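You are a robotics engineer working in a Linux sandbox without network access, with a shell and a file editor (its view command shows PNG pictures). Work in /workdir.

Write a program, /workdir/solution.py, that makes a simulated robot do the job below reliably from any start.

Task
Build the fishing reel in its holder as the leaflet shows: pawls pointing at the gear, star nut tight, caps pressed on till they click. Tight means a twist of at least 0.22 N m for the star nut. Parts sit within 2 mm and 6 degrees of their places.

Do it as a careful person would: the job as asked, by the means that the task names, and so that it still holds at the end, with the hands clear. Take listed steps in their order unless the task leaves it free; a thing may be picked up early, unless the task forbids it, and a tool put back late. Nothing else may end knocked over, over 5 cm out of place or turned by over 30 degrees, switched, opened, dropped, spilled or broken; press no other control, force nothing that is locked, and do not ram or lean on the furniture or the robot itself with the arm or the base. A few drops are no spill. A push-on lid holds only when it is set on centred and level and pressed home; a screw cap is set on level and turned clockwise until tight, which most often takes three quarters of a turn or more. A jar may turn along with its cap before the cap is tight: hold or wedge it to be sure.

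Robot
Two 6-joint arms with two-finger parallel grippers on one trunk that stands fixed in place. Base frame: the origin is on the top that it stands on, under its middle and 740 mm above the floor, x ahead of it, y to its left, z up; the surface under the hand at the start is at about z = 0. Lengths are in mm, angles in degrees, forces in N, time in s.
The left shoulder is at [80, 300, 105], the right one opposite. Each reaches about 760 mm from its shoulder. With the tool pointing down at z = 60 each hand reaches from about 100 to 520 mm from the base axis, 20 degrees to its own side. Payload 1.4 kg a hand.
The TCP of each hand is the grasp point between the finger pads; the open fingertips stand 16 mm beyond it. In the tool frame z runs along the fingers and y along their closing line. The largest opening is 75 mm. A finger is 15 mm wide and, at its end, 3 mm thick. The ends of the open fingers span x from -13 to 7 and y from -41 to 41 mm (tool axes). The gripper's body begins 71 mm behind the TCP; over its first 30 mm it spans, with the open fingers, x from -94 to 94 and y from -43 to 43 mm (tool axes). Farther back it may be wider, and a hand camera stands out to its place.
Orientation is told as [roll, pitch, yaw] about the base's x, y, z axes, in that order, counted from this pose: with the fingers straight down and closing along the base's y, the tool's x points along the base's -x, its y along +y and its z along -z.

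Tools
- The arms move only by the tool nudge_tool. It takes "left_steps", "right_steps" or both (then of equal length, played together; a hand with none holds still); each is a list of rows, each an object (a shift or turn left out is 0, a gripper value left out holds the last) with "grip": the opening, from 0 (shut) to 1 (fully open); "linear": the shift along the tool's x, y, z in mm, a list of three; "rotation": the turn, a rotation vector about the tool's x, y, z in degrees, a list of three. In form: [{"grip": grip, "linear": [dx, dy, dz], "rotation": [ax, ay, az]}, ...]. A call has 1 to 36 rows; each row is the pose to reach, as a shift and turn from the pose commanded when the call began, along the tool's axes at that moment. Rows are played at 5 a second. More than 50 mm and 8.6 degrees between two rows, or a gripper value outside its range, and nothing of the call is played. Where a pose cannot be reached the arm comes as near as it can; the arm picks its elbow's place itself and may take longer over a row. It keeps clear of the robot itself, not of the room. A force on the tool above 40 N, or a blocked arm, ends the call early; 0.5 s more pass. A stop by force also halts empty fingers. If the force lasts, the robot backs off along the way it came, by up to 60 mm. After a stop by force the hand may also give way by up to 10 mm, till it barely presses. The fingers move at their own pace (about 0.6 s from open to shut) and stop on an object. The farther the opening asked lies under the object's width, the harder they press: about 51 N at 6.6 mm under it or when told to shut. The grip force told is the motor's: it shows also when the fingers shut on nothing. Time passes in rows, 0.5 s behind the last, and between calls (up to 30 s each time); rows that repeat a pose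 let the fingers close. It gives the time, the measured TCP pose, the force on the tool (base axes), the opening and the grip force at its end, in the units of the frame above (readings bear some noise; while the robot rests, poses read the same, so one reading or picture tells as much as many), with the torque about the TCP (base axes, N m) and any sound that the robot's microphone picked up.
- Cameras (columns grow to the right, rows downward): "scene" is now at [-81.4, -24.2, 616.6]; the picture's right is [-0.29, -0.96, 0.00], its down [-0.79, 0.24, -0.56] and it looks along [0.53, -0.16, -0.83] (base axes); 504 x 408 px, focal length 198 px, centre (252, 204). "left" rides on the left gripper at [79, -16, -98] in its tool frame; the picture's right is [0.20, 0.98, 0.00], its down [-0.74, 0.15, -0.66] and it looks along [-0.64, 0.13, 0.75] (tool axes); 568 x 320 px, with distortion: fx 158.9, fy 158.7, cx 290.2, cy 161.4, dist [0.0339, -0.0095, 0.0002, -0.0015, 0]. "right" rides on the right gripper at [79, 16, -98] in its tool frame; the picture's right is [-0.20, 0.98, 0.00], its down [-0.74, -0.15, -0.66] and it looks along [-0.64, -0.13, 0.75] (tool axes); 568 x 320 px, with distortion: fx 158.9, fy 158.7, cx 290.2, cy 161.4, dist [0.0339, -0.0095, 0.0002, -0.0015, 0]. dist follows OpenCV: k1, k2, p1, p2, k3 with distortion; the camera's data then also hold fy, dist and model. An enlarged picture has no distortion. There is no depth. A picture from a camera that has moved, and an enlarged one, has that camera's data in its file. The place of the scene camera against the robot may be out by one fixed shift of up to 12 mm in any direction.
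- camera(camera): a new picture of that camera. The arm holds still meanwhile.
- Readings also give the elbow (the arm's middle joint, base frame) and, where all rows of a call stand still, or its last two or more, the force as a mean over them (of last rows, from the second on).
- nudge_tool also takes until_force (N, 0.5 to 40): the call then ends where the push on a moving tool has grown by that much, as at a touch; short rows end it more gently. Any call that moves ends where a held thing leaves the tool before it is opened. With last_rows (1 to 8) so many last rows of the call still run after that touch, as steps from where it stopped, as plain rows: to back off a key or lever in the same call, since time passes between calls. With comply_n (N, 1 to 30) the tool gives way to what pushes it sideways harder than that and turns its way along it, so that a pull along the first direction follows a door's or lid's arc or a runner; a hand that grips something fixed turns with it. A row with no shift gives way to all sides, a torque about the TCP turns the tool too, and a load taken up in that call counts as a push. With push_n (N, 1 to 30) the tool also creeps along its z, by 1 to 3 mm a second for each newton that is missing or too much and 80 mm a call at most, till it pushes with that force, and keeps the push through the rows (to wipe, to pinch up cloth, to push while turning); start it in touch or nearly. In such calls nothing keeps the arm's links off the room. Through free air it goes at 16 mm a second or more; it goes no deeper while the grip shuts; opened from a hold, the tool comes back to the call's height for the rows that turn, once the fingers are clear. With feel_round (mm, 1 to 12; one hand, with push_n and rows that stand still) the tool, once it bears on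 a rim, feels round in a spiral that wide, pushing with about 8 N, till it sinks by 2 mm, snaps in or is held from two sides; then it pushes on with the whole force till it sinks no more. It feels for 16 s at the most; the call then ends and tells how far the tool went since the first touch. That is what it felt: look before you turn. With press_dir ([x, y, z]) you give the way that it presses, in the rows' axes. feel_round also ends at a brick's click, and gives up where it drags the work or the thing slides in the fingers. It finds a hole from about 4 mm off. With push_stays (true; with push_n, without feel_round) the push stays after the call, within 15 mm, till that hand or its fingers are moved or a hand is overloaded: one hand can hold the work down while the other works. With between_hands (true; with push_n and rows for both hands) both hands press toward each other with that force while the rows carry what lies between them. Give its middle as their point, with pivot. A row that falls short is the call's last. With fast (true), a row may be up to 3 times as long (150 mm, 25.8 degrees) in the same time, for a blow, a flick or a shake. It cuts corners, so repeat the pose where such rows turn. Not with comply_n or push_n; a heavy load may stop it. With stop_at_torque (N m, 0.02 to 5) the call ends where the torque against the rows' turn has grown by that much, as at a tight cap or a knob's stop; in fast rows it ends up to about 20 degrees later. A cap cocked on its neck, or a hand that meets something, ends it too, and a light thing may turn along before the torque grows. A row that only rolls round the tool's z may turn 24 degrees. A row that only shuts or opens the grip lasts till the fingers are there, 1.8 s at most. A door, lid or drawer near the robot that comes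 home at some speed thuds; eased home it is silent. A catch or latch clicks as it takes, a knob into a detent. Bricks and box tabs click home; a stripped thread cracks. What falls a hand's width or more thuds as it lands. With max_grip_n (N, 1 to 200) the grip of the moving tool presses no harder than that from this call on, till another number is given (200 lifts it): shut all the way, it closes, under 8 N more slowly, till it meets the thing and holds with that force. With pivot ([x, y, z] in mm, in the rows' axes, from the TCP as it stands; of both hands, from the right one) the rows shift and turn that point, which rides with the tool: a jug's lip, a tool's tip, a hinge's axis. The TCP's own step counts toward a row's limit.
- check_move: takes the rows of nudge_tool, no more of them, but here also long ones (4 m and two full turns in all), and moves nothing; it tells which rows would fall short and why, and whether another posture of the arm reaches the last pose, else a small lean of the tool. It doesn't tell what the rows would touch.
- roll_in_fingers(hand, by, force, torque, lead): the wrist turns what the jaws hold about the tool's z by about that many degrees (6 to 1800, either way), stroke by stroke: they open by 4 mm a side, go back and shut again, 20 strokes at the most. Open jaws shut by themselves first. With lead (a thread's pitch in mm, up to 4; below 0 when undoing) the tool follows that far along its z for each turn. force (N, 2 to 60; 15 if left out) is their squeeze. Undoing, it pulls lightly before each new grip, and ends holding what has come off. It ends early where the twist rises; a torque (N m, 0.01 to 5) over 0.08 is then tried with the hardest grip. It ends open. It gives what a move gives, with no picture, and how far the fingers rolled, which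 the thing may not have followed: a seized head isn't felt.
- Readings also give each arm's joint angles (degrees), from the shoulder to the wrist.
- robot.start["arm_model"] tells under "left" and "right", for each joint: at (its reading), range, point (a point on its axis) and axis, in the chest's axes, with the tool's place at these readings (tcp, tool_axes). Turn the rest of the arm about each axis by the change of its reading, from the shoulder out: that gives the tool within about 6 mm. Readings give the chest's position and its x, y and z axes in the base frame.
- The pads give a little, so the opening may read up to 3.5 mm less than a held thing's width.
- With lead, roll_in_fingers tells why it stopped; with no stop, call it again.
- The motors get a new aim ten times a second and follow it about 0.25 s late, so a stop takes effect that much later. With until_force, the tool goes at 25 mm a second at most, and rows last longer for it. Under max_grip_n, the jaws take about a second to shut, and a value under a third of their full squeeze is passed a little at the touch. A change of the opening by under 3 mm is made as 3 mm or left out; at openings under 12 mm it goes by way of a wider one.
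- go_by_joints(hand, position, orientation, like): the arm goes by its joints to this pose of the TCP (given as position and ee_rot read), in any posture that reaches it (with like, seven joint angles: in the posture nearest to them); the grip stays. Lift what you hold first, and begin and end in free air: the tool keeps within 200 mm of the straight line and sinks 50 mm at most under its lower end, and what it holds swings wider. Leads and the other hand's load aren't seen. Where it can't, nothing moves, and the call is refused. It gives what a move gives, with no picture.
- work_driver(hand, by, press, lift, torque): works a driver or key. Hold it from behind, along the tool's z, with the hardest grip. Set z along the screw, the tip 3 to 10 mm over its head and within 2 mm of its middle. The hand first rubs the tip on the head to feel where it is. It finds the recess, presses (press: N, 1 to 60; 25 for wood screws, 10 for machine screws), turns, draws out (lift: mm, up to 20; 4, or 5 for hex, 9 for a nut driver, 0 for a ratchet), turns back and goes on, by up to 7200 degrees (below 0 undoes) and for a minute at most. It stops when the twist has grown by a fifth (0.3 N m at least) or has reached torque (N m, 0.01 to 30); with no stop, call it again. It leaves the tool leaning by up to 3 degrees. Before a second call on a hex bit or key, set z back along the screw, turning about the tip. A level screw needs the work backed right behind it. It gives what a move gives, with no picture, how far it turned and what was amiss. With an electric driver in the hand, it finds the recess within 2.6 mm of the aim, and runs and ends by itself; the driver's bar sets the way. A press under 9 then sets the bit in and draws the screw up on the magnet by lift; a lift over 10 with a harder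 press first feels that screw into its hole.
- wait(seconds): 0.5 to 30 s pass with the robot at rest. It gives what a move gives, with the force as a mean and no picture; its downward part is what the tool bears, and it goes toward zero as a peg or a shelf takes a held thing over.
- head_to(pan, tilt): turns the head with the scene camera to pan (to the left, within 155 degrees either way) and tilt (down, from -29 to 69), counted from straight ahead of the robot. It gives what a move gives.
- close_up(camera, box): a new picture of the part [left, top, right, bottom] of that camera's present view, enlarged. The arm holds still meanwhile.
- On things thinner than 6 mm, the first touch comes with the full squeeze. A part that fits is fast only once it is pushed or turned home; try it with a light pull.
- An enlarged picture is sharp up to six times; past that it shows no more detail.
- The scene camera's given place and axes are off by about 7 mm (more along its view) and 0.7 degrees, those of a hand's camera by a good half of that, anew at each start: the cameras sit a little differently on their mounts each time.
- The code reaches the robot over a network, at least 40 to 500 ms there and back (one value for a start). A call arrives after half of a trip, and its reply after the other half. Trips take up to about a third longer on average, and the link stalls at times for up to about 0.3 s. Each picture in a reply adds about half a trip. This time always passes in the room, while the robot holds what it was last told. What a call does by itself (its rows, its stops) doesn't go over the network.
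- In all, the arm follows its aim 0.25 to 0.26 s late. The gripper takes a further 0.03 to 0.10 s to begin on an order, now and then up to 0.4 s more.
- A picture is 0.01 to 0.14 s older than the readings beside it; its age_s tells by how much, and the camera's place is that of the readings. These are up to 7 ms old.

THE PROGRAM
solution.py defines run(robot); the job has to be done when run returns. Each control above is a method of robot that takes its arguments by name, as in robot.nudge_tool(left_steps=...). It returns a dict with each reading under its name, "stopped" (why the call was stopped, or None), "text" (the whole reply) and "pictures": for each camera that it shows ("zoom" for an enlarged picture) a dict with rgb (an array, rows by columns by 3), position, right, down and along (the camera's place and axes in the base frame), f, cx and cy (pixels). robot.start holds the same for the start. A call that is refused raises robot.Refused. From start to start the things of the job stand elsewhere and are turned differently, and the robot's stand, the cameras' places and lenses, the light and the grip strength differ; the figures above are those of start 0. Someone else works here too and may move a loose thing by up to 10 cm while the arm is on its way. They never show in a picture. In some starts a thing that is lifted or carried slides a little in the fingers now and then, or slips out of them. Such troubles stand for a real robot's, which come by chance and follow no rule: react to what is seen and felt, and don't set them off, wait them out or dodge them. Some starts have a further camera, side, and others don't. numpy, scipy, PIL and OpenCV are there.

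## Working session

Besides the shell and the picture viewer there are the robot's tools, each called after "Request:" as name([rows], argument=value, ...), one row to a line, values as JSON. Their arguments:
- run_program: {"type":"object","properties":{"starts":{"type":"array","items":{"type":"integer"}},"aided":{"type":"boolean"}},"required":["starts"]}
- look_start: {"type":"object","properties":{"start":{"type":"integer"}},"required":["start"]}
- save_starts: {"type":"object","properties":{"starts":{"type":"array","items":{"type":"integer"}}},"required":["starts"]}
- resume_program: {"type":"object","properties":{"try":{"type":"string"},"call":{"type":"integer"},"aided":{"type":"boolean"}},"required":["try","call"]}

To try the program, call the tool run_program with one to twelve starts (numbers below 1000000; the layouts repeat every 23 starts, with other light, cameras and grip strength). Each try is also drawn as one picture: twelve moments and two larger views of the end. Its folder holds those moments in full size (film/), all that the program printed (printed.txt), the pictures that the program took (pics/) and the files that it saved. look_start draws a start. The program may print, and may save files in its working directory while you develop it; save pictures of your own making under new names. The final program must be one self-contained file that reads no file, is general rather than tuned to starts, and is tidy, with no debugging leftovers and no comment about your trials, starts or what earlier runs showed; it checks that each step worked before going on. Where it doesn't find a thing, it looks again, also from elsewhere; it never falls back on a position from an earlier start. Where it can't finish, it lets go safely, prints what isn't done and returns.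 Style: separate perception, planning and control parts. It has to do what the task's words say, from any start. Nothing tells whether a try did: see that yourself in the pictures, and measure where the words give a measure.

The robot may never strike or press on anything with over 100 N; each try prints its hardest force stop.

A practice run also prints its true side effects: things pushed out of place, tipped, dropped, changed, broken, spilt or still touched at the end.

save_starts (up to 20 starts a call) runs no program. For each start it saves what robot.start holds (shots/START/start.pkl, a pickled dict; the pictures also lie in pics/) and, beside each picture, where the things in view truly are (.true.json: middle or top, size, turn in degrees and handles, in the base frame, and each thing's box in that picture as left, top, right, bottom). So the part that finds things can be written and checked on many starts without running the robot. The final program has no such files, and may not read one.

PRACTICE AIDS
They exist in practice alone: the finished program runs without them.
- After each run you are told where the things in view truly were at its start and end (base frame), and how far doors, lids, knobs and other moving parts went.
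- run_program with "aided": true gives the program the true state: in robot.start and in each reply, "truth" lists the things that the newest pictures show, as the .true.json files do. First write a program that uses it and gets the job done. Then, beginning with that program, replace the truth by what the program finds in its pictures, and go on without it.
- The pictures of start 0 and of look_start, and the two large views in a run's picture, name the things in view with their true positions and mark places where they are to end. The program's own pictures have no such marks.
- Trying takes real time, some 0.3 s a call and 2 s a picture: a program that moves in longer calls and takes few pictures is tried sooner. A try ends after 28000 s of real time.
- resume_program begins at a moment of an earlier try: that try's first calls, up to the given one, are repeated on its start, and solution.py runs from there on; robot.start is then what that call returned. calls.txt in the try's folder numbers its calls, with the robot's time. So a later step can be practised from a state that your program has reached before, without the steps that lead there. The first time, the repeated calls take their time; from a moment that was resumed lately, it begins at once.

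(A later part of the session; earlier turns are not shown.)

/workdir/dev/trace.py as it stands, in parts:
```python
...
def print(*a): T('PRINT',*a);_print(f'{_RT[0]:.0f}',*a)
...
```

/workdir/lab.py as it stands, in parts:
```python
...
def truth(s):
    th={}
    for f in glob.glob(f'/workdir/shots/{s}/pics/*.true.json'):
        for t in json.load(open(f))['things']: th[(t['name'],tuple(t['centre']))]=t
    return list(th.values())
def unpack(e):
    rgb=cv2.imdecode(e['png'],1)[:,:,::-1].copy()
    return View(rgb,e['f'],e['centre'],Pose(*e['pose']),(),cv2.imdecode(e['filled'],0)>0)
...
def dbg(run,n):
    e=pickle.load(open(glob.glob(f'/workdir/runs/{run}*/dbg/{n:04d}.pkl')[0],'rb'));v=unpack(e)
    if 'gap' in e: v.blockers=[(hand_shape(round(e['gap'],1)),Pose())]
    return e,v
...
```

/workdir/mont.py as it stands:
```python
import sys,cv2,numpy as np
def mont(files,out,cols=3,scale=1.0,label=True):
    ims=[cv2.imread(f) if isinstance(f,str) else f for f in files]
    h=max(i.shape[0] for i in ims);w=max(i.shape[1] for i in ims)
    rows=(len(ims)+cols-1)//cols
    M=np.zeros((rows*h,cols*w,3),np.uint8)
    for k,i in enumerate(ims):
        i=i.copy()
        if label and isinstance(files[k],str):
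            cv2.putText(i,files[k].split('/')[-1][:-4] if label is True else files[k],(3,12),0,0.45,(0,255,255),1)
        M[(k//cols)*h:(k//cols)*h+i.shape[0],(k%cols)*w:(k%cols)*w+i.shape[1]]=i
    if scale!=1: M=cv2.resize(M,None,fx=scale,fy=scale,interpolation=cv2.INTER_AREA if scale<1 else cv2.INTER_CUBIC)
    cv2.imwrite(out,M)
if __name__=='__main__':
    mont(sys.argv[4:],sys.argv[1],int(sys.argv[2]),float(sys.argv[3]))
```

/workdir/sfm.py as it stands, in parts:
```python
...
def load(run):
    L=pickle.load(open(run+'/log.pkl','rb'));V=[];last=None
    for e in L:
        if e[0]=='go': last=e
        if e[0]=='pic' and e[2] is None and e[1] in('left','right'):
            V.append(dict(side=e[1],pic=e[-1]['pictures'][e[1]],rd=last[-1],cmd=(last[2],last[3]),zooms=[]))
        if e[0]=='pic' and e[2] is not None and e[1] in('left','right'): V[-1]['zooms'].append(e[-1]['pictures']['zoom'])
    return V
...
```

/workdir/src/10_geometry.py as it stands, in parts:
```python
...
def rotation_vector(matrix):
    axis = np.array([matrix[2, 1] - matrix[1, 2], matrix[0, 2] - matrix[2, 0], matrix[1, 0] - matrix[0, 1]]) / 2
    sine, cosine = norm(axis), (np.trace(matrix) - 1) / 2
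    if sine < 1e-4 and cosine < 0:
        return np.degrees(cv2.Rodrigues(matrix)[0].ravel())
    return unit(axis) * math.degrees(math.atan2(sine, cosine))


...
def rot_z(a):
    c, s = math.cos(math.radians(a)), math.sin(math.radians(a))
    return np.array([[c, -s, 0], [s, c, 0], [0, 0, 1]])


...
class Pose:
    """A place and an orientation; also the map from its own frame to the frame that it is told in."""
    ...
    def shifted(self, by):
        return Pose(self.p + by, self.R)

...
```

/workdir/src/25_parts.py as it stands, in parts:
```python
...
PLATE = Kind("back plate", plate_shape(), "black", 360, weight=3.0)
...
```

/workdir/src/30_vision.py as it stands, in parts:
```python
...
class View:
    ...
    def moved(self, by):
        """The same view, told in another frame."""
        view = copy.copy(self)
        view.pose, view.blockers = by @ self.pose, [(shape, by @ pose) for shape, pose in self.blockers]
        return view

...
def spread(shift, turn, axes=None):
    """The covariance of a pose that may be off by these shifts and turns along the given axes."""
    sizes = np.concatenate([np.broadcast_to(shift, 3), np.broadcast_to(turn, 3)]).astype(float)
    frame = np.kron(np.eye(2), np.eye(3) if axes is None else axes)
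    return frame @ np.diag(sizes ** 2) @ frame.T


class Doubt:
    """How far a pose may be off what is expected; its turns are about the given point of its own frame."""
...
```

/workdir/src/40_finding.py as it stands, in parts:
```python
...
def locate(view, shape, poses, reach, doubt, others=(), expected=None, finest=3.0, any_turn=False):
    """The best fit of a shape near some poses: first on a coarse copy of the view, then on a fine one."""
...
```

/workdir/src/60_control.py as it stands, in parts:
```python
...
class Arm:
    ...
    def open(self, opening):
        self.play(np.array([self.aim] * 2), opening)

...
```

View /workdir/v/b.png

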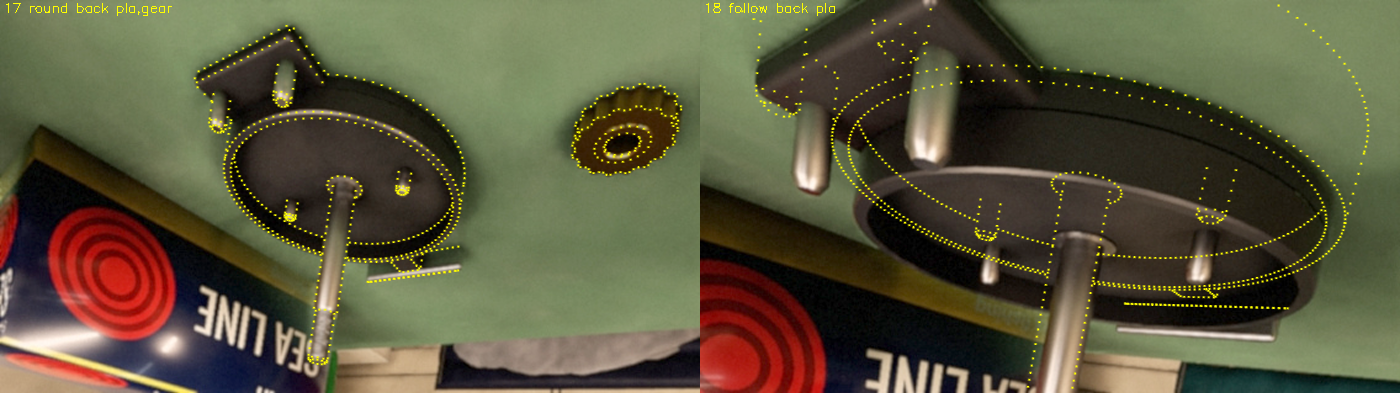

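View /workdir/v/a.png

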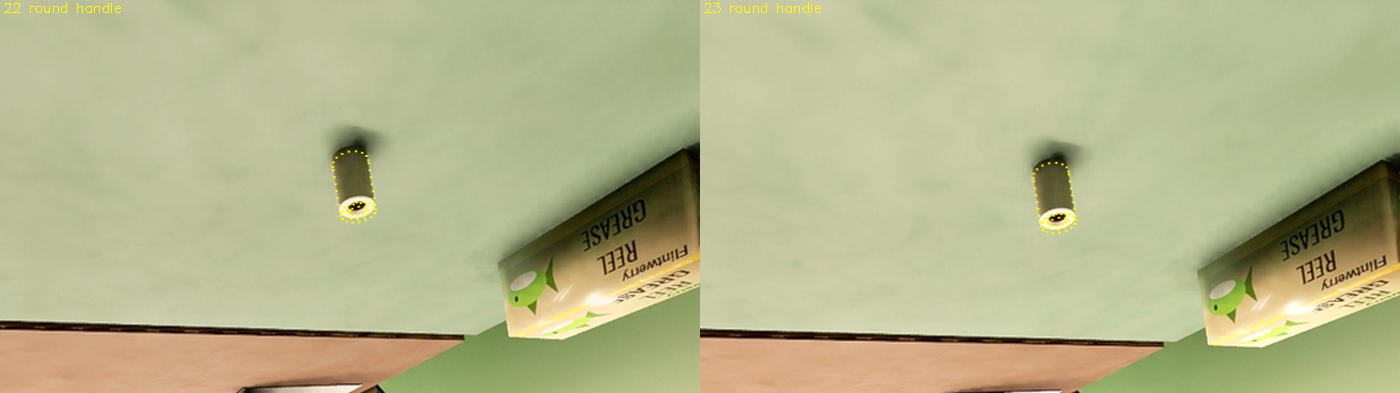

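```bash
cd /workdir && sed -n 70,140p lab.py; grep -n "TRUTH.*plate" runs/026_start7/trace.txt | head -5; python3 - <<'E'
from lab import *
print([ (t['name'],t['centre'],t.get('yaw')) for t in truth(7) if 'plate' in t['name']])
for n in (16,18,21):
    e=pickle.load(open(f'runs/026_start7/dbg/{n:04d}.pkl','rb'))
    v=unpack(e);tool=Pose(*e['tool']);w=v.moved(tool)
    pl=[t for t in e['things'] if t[0]=='back plate'][0];P=Pose(pl[1],pl[2])
    f=locate(w,PLATE.shape,[P],30,Doubt(spread(15,4),about=np.array([0,0,20.])),(),P,8.0)
    print(n,e['read'],f.score,f.pose.p-P.p,rotation_vector(f.pose.R@P.R.T),P.p,w.pose.p)
E
```

```text
    if e is None: e=unit(np.cross(flat(o-v.pose.p),UP))
    G=np.dstack(np.meshgrid(np.arange(u0,u1,1/k),np.arange(z1,z0,-1/k)));G=o+G[...,:1]*e+G[...,1:]*UP
    im=cv2.remap(v.rgb[:,:,::-1],v.project(G).astype('f4'),None,cv2.INTER_CUBIC);im=(255*(im/255)**.5).astype('u1')
    for x in range(math.ceil(u0/grid)*grid,u1,grid):
        cv2.putText(im,str(x),(int((x-u0)*k)-8,10),0,.33,(0,255,255))
        for y in range(math.ceil(z0/grid)*grid,z1,grid): cv2.circle(im,(int((x-u0)*k),int((z1-y)*k)),1,(0,255,255),-1);cv2.putText(im,str(y),(0,int((z1-y)*k)+3),0,.33,(0,255,255))
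    print('across',e,'elev',math.degrees(math.atan2(v.pose.p[2]-o[2],norm(flat(v.pose.p-o)))))
    return im
def allkinds(): return {k.name:k for k in globals().values() if isinstance(k,Kind)}
def dbg(run,n):
    e=pickle.load(open(glob.glob(f'/workdir/runs/{run}*/dbg/{n:04d}.pkl')[0],'rb'));v=unpack(e)
    if 'gap' in e: v.blockers=[(hand_shape(round(e['gap'],1)),Pose())]
    return e,v
def show(run,ns,cols=3,out='/workdir/v/a.png',w=568,gain=1.3):
    ims=[];K=allkinds()
    for n in ns:
        e,v=dbg(run,n);k=min(w/v.size[0],w*.8/v.size[1])
        if k<1: v=v.shrunk(k)
        up=k if k>1 else 1
        im=draw(v,FEET,Pose((0,0,-1e5)),gain=gain,up=up)
        for nm,p,R in e['items']: draw(v,K[nm].shape,Pose(p,R),im=im,up=up,spacing=7/up)
        cv2.putText(im,f"{n} {e['tag']} "+','.join(i[0][:8] for i in e['items']),(3,12),0,.45,(0,255,255));ims.append(im)
    mont(ims,out,cols)
class FakeRobot:
    class Refused(Exception): pass
    def __init__(s,n=1): s.start=pickle.load(open(f'/workdir/shots/{n}/start.pkl','rb'))
def load_state(run,k):
    st=pickle.load(open(glob.glob(f'/workdir/runs/{run}*/state{k}.pkl')[0],'rb'));b=Builder(FakeRobot());K=allkinds()
    for nm,p,R,state,m,u in st['things']:
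        t=Thing(K[nm],Pose(p,R),{K[a]:v for a,v in m.items()},u);t.state=state;b.scene.things.append(t)
    b.scene.bare,b.scene.foreign,b.scene.searched=st['maps'];b.scene.map_clutter()
    for a,x in zip(b.arms,st['arms']):
        a.aim,a.trail,a.posture.errors,a.posture.covariance=x[:4];a.posture.read=a.aim.copy();a.eye.mount=Pose(*x[4:6])
    return b
1:   0.0 TRUTH0 {'name': 'reel back plate', 'centre': [789.0, 315.0, 49.0], 'size': [120.0, 162.0, 98.0], 'yaw': -47.0, 'tilt': 0, 'foot_top_z': [0.0, 98.0]}
7:   0.0 TRUTH0 {'name': 'pressure plate', 'centre': [165.0, -93.0, 4.0], 'size': [34.0, 34.0, 8.0], 'yaw': -107.0, 'tilt': 0, 'foot_top_z': [0.0, 8.0]}
68: 104.5       TRUTH reel back plate (790.0, 315.0, 49.0) -47.00
[('reel back plate', [789.0, 315.0, 49.0], -47.0), ('pressure plate', [165.0, -93.0, 4.0], -107.0)]
16 [ 0.66 39.34 53.23 35.98  0.6   1.6 ] 0.49602800443594164 [ 0.51  0.04 -0.11] [ 0.05 -0.42  0.06] [789.5  312.67   0.  ] [533.18 296.17 165.42]
18 [ 1.55 69.91 22.61 25.18 -3.53  3.74] 0.12183755307643146 [-12.62   8.94   5.79] [4.29 0.27 3.89] [789.5  312.67   0.  ] [648.3  306.1   61.27]
21 [ 1.69 71.02 19.12 26.53 -3.38  3.86] 0.1508164926757854 [ 8.18  6.62 -0.35] [-2.43 -6.04  0.32] [788.85 312.61   0.  ] [651.04 307.99  67.2 ]
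```

```bash
cd /workdir && python3 - <<'E'
from lab import *
for n in (18,21,24):
    e,v=dbg('026_start7',n);tool=Pose(*e['tool']);w=v.moved(tool)
    P=Pose((789,315,0),rot_z(-47))
    pl=[t for t in e['things'] if t[0]=='back plate'][0];Q=Pose(pl[1],pl[2]);print('yaw',Q.yaw)
    P=Pose(Q.p,Q.R)
    best=None
    for d in itertools.product((-10,0,10,20),(0,),(-10,0,10,20)):
        f=locate(w,PLATE.shape,[P.shifted(d)],8,Doubt(spread(15,3),about=np.array([0,0,20.])),(),P.shifted(d),8.0)
        if best is None or f.score>best.score: best=f
    f=best
    print(n,e['read'],f.score,f.pose.p-P.p,rotation_vector(f.pose.R@P.R.T),P.p,w.pose.p)
E
sed -n 25,45p runs/026_start7/trace.txt | cut -c1-200
```

```text
yaw -47.56742934410373
18 [ 1.55 69.91 22.61 25.18 -3.53  3.74] 0.36070985339111933 [ 8.03 10.01 11.35] [ 0.42 -1.47 -5.27] [789.5  312.67   0.  ] [648.3  306.1   61.27]
yaw -47.561389913536836
21 [ 1.69 71.02 19.12 26.53 -3.38  3.86] 0.4974958240168255 [ 8.55  9.16 10.66] [-0.1  -0.93  0.46] [788.85 312.61   0.  ] [651.04 307.99  67.2 ]
yaw -47.44611288706894
24 [ 1.68 72.27 17.81 27.   -3.28  3.72] 0.46405029592660274 [8.51 8.37 9.83] [-0.2  -0.74 -0.66] [788.79 312.48   0.  ] [651.53 307.72  61.74]
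   0.0   follow #9 line guard ok 0.52 139 tool [-0.2 -0.1  0.3] [ 0.1  0.  -0. ] thing [0.8 0.8] 0.30
   0.0  round #10 ['holder 0.70 [356.  166.6]', 'handle cap 0.80 [516.1 143.5]', 'handle 0.74 [326.1 298. ]', 'bearing 0.72 [470.  188.2]', 'pawl 0.61 [593.8 292.2]', 'line guard 0.52 [420.5 260.8]'] 
   0.0  travel left [[396, 295, 180], [260, 299, 202]]
  35.5  travel left [[31, 512, 202]]
  40.9   follow #11 handle ok 0.75 160 tool [0.6 0.2 0.4] [ 1.5 -1.6 -1. ] thing [-1.3 -0.7] -0.00
  40.9   follow #12 star nut ok 0.74 143 tool [-0.2 -0.1  0.5] [ 0.1 -0.6  0.2] thing [-0.2 -1.4] -0.40
  40.9  round #13 ['handle 0.73 [315.  -11.2]', 'star nut 0.57 [ 220.5 -221.3]'] err [-0.  -0.  -0.1 -2.2  1.6  0.8 -9.1 -5.2  2. ]
  40.9  travel right [[302, -295, 179], [259, -299, 210]]
  44.0  travel right [[16, -531, 210]]
  49.3 survey #14 13.32 18
  49.3       TRUTH check pawl (699.0, 595.0, 5.0) -93.00
  49.3 survey #15 12.69 20
  49.3 scene ['leaflet 0.90 [603 -63]', 'holder 0.70 [356 166]', 'pressure  0.80 [166 -92]', 'handle 0.73 [315 -11]', 'sleeve 0.73 [ 88 -29]', 'bearing 0.72 [469 188]', 'spool 0.71 [172 192]', 'spindl
  49.3 ==== FIT 0 back plate 729
  49.3  travel left [[658, 310, 170]]
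  88.9   follow #16 back plate ok 0.50 870 tool [-1.6 -0.1 -2.9] [-0.1  0.8  0.1] thing [ 0.6 -0.3] -0.30
  88.9  round #17 ['back plate 0.59 [789.5 312.7]', 'gear 0.39 [714.2 414.6]'] err [ 0.1  0.1  0.   2.3 -0.2 -1.9  7.6  1.7 -0.7]
  88.9 PICK left back plate [789.5 312.7   0. ] r 729 way -3 lean 62 spare 6.00
  88.9  travel left [[774, 313, 96]]
  91.9   follow #18 back plate FAIL 0.16 1085 tool [0. 0. 0.] [0. 0. 0.] thing [0. 0.] 0.00
  91.9 PRINT trouble the back plate isn't where it was
```

```bash
cd /workdir && for s in 0 4 7 9 10 11 12 14 15 16 18 20; do echo "== $s"; grep -A3 -E "PICK|DRAG [a-z ]+ r" runs/026_start$s/trace.txt | grep -E "PICK|follow|DRAG" | sed -E 's/\[ +/[/g; s/ +/ /g' | cut -c1-150 | head -8; done; cat src/15_kinematics.py
```

```text
== 0
 91.2 DRAG sleeve r 752 ('lean', 68, 'q', array([-2, 78, 32, 2, -11, 71]), 'beyond', 2, 'len', 22)
 96.5 follow #15 sleeve ok 0.68 207 tool [-1. 0.9 -1.9] [-0.1 0.2 0.1] thing [0.9 -0.9] 0.00
 110.7 DRAG sleeve r 729 ('lean', 58, 'q', array([-3, 77, 29, 16, -9, 96]), 'beyond', 13, 'len', 45)
 116.2 follow #21 sleeve ok 0.71 272 tool [0.5 0.8 -0.9] [0. 0. 0.1] thing [-0.7 -1.1] -0.00
 126.0 DRAG sleeve r 686 ('lean', 48, 'q', array([3, 70, 36, 27, -3, -86]), 'beyond', 13, 'len', 45)
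 138.5 follow #24 sleeve ok 0.73 239 tool [-0.7 -0.4 -0.1] [-0. 0.1 -0.1] thing [0.4 0.3] -0.00
 148.7 DRAG sleeve r 645 ('lean', 40, 'q', array([3, 62, 46, 32, -3, -85]), 'beyond', 13, 'len', 25)
 150.7 follow #27 sleeve ok 0.73 283 tool [0.3 1.4 1.1] [0.1 -0.1 0.1] thing [-0. -2.1] 0.00
== 4
 56.8 PICK left back plate [784.7 302.6 0. ] r 724 way 1 lean 70 spare 6.00
 59.5 follow #11 back plate ok 0.32 895 tool [-1.3 0.3 -3.7] [0.1 0.1 0.1] thing [0.2 -0.4] -0.50
== 7
 88.9 PICK left back plate [789.5 312.7 0. ] r 729 way -3 lean 62 spare 6.00
 91.9 follow #18 back plate FAIL 0.16 1085 tool [0. 0. 0.] [0. 0. 0.] thing [0. 0.] 0.00
 94.1 PICK left back plate [788.9 312.6 0. ] r 728 way -3 lean 62 spare 6.00
 97.0 follow #21 back plate FAIL 0.17 1014 tool [0. 0. 0.] [0. 0. 0.] thing [0. 0.] 0.00
 99.3 PICK left back plate [788.8 312.5 0. ] r 728 way -3 lean 62 spare 6.00
 102.3 follow #24 back plate FAIL 0.17 1076 tool [0. 0. 0.] [0. 0. 0.] thing [0. 0.] 0.00
 104.5 PICK left back plate [788.6 312.3 0. ] r 728 way -3 lean 62 spare 6.00
 107.5 follow #27 back plate FAIL 0.18 996 tool [0. 0. 0.] [0. 0. 0.] thing [0. 0.] 0.00
== 9
== 10
 123.3 PICK left bearing [703.4 445. 0. ] r 659 way 2 lean 47 spare 6.00
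 127.5 follow #12 bearing ok 0.67 490 tool [0.1 -3.4 -3.9] [-0.3 -0. -0. ] thing [-0.6 4.5] -0.00
== 11
 89.7 DRAG bearing r 718 ('lean', 54, 'q', array([7, 72, 36, 14, -1, -86]), 'beyond', 15, 'len', 45)
 95.1 follow #16 bearing ok 0.65 475 tool [-1.4 -1.2 -0.2] [0. 0. -0.1] thing [1.5 1.4] -0.00
 107.4 DRAG bearing r 675 ('lean', 42, 'q', array([8, 68, 35, 32, 0, -86]), 'beyond', 15, 'len', 45)
 109.6 follow #19 bearing ok 0.61 513 tool [-0.7 -0. -0.2] [0.1 0.1 -0. ] thing [0.7 -0. ] -0.00
 124.2 PICK left bearing [687.9 343. 0. ] r 629 way -3 lean 38 spare 6.00
 126.3 follow #24 bearing ok 0.62 495 tool [0.1 -0.3 -0.6] [-0. -0.1 0. ] thing [0.7 1.7] 0.00
== 12
 102.8 PICK left bearing [694.7 253.7 0. ] r 636 way 4 lean 44 spare 6.00
 145.8 DRAG bearing r 749 ('lean', 62, 'q', array([20, 81, 24, 15, -4, -88]), 'beyond', 3, 'len', 22)
 155.6 follow #23 bearing ok 0.77 392 tool [0.3 -0.9 -2. ] [-0.1 0.3 -0.1] thing [-0.6 0.9] 0.00
 166.0 DRAG bearing r 749 ('lean', 62, 'q', array([20, 81, 24, 15, -4, -88]), 'beyond', 2, 'len', 22)
 169.7 follow #26 bearing ok 0.76 402 tool [3.1 -0.2 2.7] [0. -0.4 -0. ] thing [-3.8 0.4] -0.00
 179.7 DRAG bearing r 750 None
 190.0 follow #29 bearing ok 0.70 165 tool [-0.2 2. 0.4] [0.3 0. 0.4] thing [0.4 -1.5] 0.00
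 190.0 DRAG bearing r 750 None
== 14
 78.8 DRAG pressure plate r 745 ('lean', 59, 'q', array([-1, 79, 29, 11, 2, 86]), 'beyond', 3, 'len', 45)
 84.0 follow #17 pressure plate ok 0.67 319 tool [0.1 1.2 -0.8] [0.1 0.1 0.1] thing [-0.2 -1.3] 0.00
 94.7 DRAG pressure plate r 742 ('lean', 59, 'q', array([-1, 76, 33, 9, 2, 86]), 'beyond', 2, 'len', 45)
 104.2 follow #20 pressure plate ok 0.68 335 tool [0.7 -1.9 1.3] [-0. -0.1 -0.2] thing [-0.3 2.1] 0.00
 113.9 DRAG pressure plate r 703 ('lean', 52, 'q', array([-1, 74, 32, 21, 1, 86]), 'beyond', 20, 'len', 45)
 123.5 follow #23 pressure plate ok 0.75 397 tool [0.9 -1.8 1.2] [-0. -0.2 -0.1] thing [-0.4 2.2] 0.00
 134.5 DRAG pressure plate r 662 ('lean', 39, 'q', array([5, 66, 39, 34, 4, -98]), 'beyond', 20, 'len', 42)
 148.0 follow #26 pressure plate ok 0.73 376 tool [0.8 -2.4 -0.8] [-0.1 -0.1 -0.1] thing [-0.7 2. ] 0.00
== 15
 60.1 DRAG spindle cap r 707 ('lean', 50, 'q', array([-11, 72, 33, 23, -2, -87]), 'beyond', 12, 'len', 45)
 66.2 follow #13 spindle cap ok 0.88 73 tool [0.6 -0.7 -0.5] [-0.1 0. 0. ] thing [-0.5 0.8] 0.00
 76.5 DRAG spindle cap r 663 ('lean', 39, 'q', array([-10, 63, 42, 32, -2, -86]), 'beyond', 12, 'len', 43)
 78.3 follow #16 spindle cap ok 0.89 89 tool [1.2 1.5 0.9] [0. -0.1 0.1] thing [-0.9 -2.4] -0.00
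== 16
 122.3 PICK left bearing [702.6 509.4 0. ] r 675 way -2 lean 47 spare 6.00
 125.9 follow #16 bearing ok 0.63 441 tool [0.5 -0.8 -1. ] [-0.1 -0. -0.1] thing [-0. 1.6] 0.10
== 18
 124.0 DRAG spindle cap r 776 ('lean', 68, 'q', array([-4, 81, 28, 0, 7, -93]), 'beyond', 2, 'len', 22)
 141.1 DRAG spindle cap r 747 ('lean', 62, 'q', array([-9, 77, 31, 6, 1, 89]), 'beyond', 12, 'len', 44)
 155.6 follow #22 spindle cap ok 0.81 71 tool [-7.2 -1.3 -5.2] [-0.2 1.1 0.1] thing [5.1 0.7] -0.10
 175.8 DRAG spindle cap r 704 ('lean', 50, 'q', array([-9, 70, 35, 20, 0, 88]), 'beyond', 12, 'len', 45)
 182.0 follow #27 spindle cap ok 0.84 79 tool [-3.5 1.4 -2.5] [0.2 0.7 0.1] thing [5.7 -2.1] -0.00
 196.9 DRAG spindle cap r 664 ('lean', 40, 'q', array([-2, 63, 42, 30, 3, -96]), 'beyond', 12, 'len', 44)
 208.4 follow #30 spindle cap ok 0.85 73 tool [-4.1 0.8 -1.2] [0. 0.6 -0.3] thing [3. -0.9] 0.10
== 20
 92.7 DRAG spindle cap r 727 ('lean', 59, 'q', array([0, 76, 33, 11, -3, -87]), 'beyond', 12, 'len', 45)
 109.2 DRAG spindle cap r 680 ('lean', 46, 'q', array([0, 69, 34, 30, -2, -85]), 'beyond', 12, 'len', 45)
 111.3 follow #19 spindle cap ok 0.88 85 tool [-0.2 1. 0.1] [-0.1 0. 0.1] thing [0.5 -1.4] 0.00
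 128.1 PICK right spindle cap [689.3 -351.2 0. ] r 631 way 18 lean 44 spare 6.00
 130.9 follow #25 spindle cap ok 0.85 86 tool [-0.2 -0.1 -0.1] [0. 0.2 -0.1] thing [-0. 0.5] 0.00

# ======================================================================================================
# Geometry: the arm's kinematics
# ======================================================================================================

SIDES = ("left", "right")
SHOULDER_OUT, UPPER_ARM, FOREARM, FOREARM_BEND, WRIST_LINK = 20.0, 264.0, 252.24, 13.76, 74.0
WRIST_TO_TCP = np.array([44.0, 0.0, 166.4])
LOWEST_JOINTS = np.array([-148.0, -88.0, 2.0, -88.0, -88.0, -118.0])
HIGHEST_JOINTS = np.array([148.0, 118.0, 175.0, 88.0, 88.0, 118.0])


def tool_axes(direction, lean=0.0, roll=0.0):
    """Fingers down with the camera looking along a compass direction, then leant that way, then rolled."""
    return rot_z(direction) @ rot_y(-lean) @ rot_z(roll) @ TOOL_DOWN


class Linkage:
    """One arm. Its joints: turn, shoulder, elbow, wrist pitch, wrist swing, wrist roll."""

    def __init__(self, side):
        self.side = side
        self.sign = 1 if side == "left" else -1
        self.base = np.array([60.0, 300.0 * self.sign, 105.0])

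    def chain(self, q):
        """The shoulder, elbow, pitch and wrist points, and the tool's pose."""
        turn = rot_z(q[0])
        shoulder = self.base + SHOULDER_OUT * turn[:, 0]
        elbow = shoulder + UPPER_ARM * turn @ rot_y(q[1])[:, 2]
        pitch = elbow + FOREARM * turn @ rot_y(q[1] + q[2] - FOREARM_BEND)[:, 2]
        link = turn @ rot_y(q[1] + q[2] + q[3])
        wrist = pitch + WRIST_LINK * link[:, 2]
        axes = link @ rot_x(-q[4]) @ rot_z(q[5])
        return shoulder, elbow, pitch, wrist, Pose(wrist + axes @ WRIST_TO_TCP, axes)

    def links(self, q):
        """The arm from the shoulder to the back of the hand, as rods."""
        shoulder, elbow, pitch, wrist, tool = self.chain(q)
        bend = elbow + 60 * rot_z(q[0]) @ rot_y(q[1] + q[2] - 90)[:, 2]
        return [Capsule(shoulder, elbow, 44), Capsule(elbow, bend, 50), Capsule(bend, pitch, 38),
                Capsule(pitch, wrist, 44), Capsule(wrist, wrist + 40 * tool.axis, 46)]

    def tool(self, q):
        return self.chain(q)[4]

    def solve(self, pose):
        """Joint angles for a pose, and by how much the arm is too short for it."""
        wrist = pose.p - pose.R @ WRIST_TO_TCP - self.base
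        turn = bearing_of(wrist)
        axes = rot_z(-turn) @ pose.R
        swing = math.degrees(math.asin(np.clip(axes[1, 2], -1, 1)))
        slope = math.degrees(math.atan2(axes[0, 2], axes[2, 2])) % 360
        link = rot_y(slope)
        roll = bearing_of(rot_x(swing) @ link.T @ axes[:, 0])
        out = math.hypot(wrist[0], wrist[1]) - SHOULDER_OUT - WRIST_LINK * link[0, 2]
        up = wrist[2] - WRIST_LINK * link[2, 2]
        span = math.hypot(out, up)
        bend = math.acos(np.clip((span ** 2 - UPPER_ARM ** 2 - FOREARM ** 2) / (2 * UPPER_ARM * FOREARM), -1, 1))
        shoulder = math.degrees(math.atan2(out, up)
                                - math.atan2(FOREARM * math.sin(bend), UPPER_ARM + FOREARM * math.cos(bend)))
        elbow = math.degrees(bend) + FOREARM_BEND
        return np.array([turn, shoulder, elbow, slope - shoulder - elbow, swing, roll]), span - UPPER_ARM - FOREARM

    def twist(self, q, point):
        """The shift (mm) of a point on the tool, and the tool's turn, for a degree of each joint."""
        shoulder, elbow, pitch, wrist, tool = self.chain(q)
        across = heading(q[0] + 90)
        swing = -rot_z(q[0]) @ rot_y(q[1] + q[2] + q[3])[:, 0]
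        axes = np.array([UP, across, across, across, swing, tool.axis])
        points = np.array([self.base, shoulder, elbow, pitch, wrist, wrist])
        return np.vstack([np.radians(np.cross(axes, point - points).T), axes.T])

    def reach_to(self, point):
        return norm(flat(point - self.base))

    def direction_to(self, point):
        return bearing_of(point - self.base)
```

```bash
cd /workdir && sed -n '/^class Doubt/,$p' src/30_vision.py; sed -n 120,200p dev/trace.py; cat ed.py
```

```text
class Doubt:
    """How far a pose may be off what is expected; its turns are about the given point of its own frame."""

    def __init__(self, covariance, about=(0, 0, 0)):
        self.information, self.about = np.linalg.inv(covariance), np.array(about, float)


class Fit:
    def __init__(self, pose, score, count, information=None):
        self.pose, self.score, self.count, self.information = pose, score, count, information


def refine(views, shape, pose, expected, doubt, others=(), widths=(3.0, 1.6, 1.0), spacing=5.0):
    """Moves a pose till the shape's outline lies on the edges in the views."""
    score, total, information = 0.0, 0.0, doubt.information
    for width in widths:
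        pivot = pose(doubt.about)
        rows, offsets, clear, weights = [], [], [], []
        for view in views:
            points, pixels, normals, weight = view.outline(shape, pose, spacing, others)
            if len(points) < 4:
                continue
            shift = np.stack([((view.project(points + 0.01 * e) - pixels) * normals).sum(1) / 0.01
                              for e in np.eye(3)], 1)
            rows.append(np.hstack([shift, np.radians(np.cross(points - pivot, shift))]))
            found = view.edge_peaks(pixels, normals, math.ceil(2.5 * width + 1))
            offsets.append(found[0])
            clear.append(found[1])
            weights.append(weight)
        if not rows:
            return Fit(pose, 0.0, 0.0, doubt.information)
        rows, offsets, clear, weights = map(np.concatenate, (rows, offsets, clear, weights))
        off = np.concatenate([pivot - expected(doubt.about), rotation_vector(pose.R @ expected.R.T)])
        trust = min(1.0, 25.0 / weights.sum()) / (0.5 * width) ** 2
        step = np.zeros(6)
        for _ in range(8):
            miss, suits = match_edges(offsets, clear, rows @ step, width)
            weighted = rows.T * (weights * suits * trust)
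            information = weighted @ rows + doubt.information
            step += np.linalg.solve(information, weighted @ miss - doubt.information @ (off + step))
        total = float(weights.sum())
        score = float(weights @ match_edges(offsets, clear, rows @ step, width)[1]) / total
        pose = pose.turned(rotation(step[3:]), pivot).shifted(step[:3])
    return Fit(pose, score, total, information)


def slide_search(view, shape, poses, reach, others=(), keep=3, slack=2.0, in_plane=True):
    """Slides each pose's outline over the picture, by up to reach mm, and returns the best places."""
    scale = view.scale(poses[0].p)
    stride = max(1, int(slack))
    span = int(reach * scale / stride) + 1
    pad = span * stride
    maps = [cv2.copyMakeBorder(cv2.GaussianBlur(m, (0, 0), slack * 0.6), pad, pad, pad, pad,
                               cv2.BORDER_CONSTANT, value=0.05) for m in view.edge_maps]
    spacing = max(4.0, shape.radius * scale / 10)
    found = []
    for pose in poses:
        _, pixels, normals, weights = view.outline(shape, pose, spacing, others)
        if len(pixels) < 6:
            continue
        bins = np.round(np.arctan2(normals[:, 1], normals[:, 0]) / math.pi * EDGE_BINS).astype(int) % EDGE_BINS
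        votes = np.zeros((2 * span + 1, 2 * span + 1), np.float32)
        for (u, v), k, weight in zip(np.round(pixels).astype(int), bins, weights):
            votes += np.float32(weight) * maps[k][v:v + 2 * pad + 1:stride, u:u + 2 * pad + 1:stride]
        votes /= weights.sum()
        tops = np.argwhere(votes == cv2.dilate(votes, np.ones((5, 5), np.uint8)))
        middle = pose.p + pose.axis * shape.height / 2
        for row, column in sorted(tops, key=lambda t: -votes[t[0], t[1]])[:keep]:
            ray = view.rays(view.project(middle) + (np.array([column, row]) - span) * stride)
            normal = pose.axis if in_plane else -unit(middle - view.pose.p)
            depth = (middle - view.pose.p) @ normal / min(ray @ normal, -1e-3)
            found.append((float(votes[row, column]), pose.shifted(view.pose.p + depth * ray - middle)))
    found.sort(key=lambda item: -item[0])
    return [pose for _, pose in found[:keep]]

def print(*a): T('PRINT',*a);_print(f'{_RT[0]:.0f}',*a)
_run=run
_RESUME=None
def _resume(robot,k,st):
    r=robot.wait(seconds=0.5);r['pictures']={n:robot.camera(camera=n)['pictures'][n] for n in('scene','left','right')}
    robot.start=r;robot.n+=st['n'];b=Builder(robot);K={k.name:k for k in globals().values() if isinstance(k,Kind)}
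    for nm,p,R,state,m,u in st['things']:
        t=Thing(K[nm],Pose(p,R),{K[a]:v for a,v in m.items()},u);t.state=state;t.turned=state==LOOSE or k in(11,12) and nm=='spool';b.scene.things.append(t)
    b.fitted={seat:min(b.scene.all_of(seat.kind,FITTED),key=lambda t:norm(t.pose.p-b.seat_pose(seat).p)) for seat in SEATS[:k]}
    b.scene.bare,b.scene.foreign,b.scene.searched=st['maps'];b.scene.map_clutter()
    for a,x in zip(b.arms,st['arms']):
        a.aim,a.trail,a.posture.errors,a.posture.covariance=x[:4];a.eye.mount=Pose(*x[4:6]);a.posture.first_covariance=x[6]
    _hook(b,k,st)
def _hook(b,k,st):
    try:
        b.fitter=b.arms[1]
        for seat in STEPS[STEPS.index(SEATS[k]):]: b.fit(seat)
    except Stuck as e: print('not done:',e)
    b.finish()
def run(robot):
    try: _resume(_Robot(robot),*_RESUME) if _RESUME else _run(_Robot(robot))
    except Exception: print(traceback.format_exc()[-900:])
    T('END cpu',time.process_time())
def sub(f,a,b,n=1):
    f=f if '/' in f else __import__('glob').glob(f'/workdir/src/{f}*')[0]
    s=open(f).read();assert a in s,(f,a);open(f,'w').write(s.replace(a,b) if n==0 else s.replace(a,b,n))
def between(f,a,b,new):
    "replace from a up to (not including) b"
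    f=f if '/' in f else __import__('glob').glob(f'/workdir/src/{f}*')[0]
    s=open(f).read();i=s.index(a);j=s.index(b,i+1) if b else len(s);open(f,'w').write(s[:i]+new+s[j:])
```

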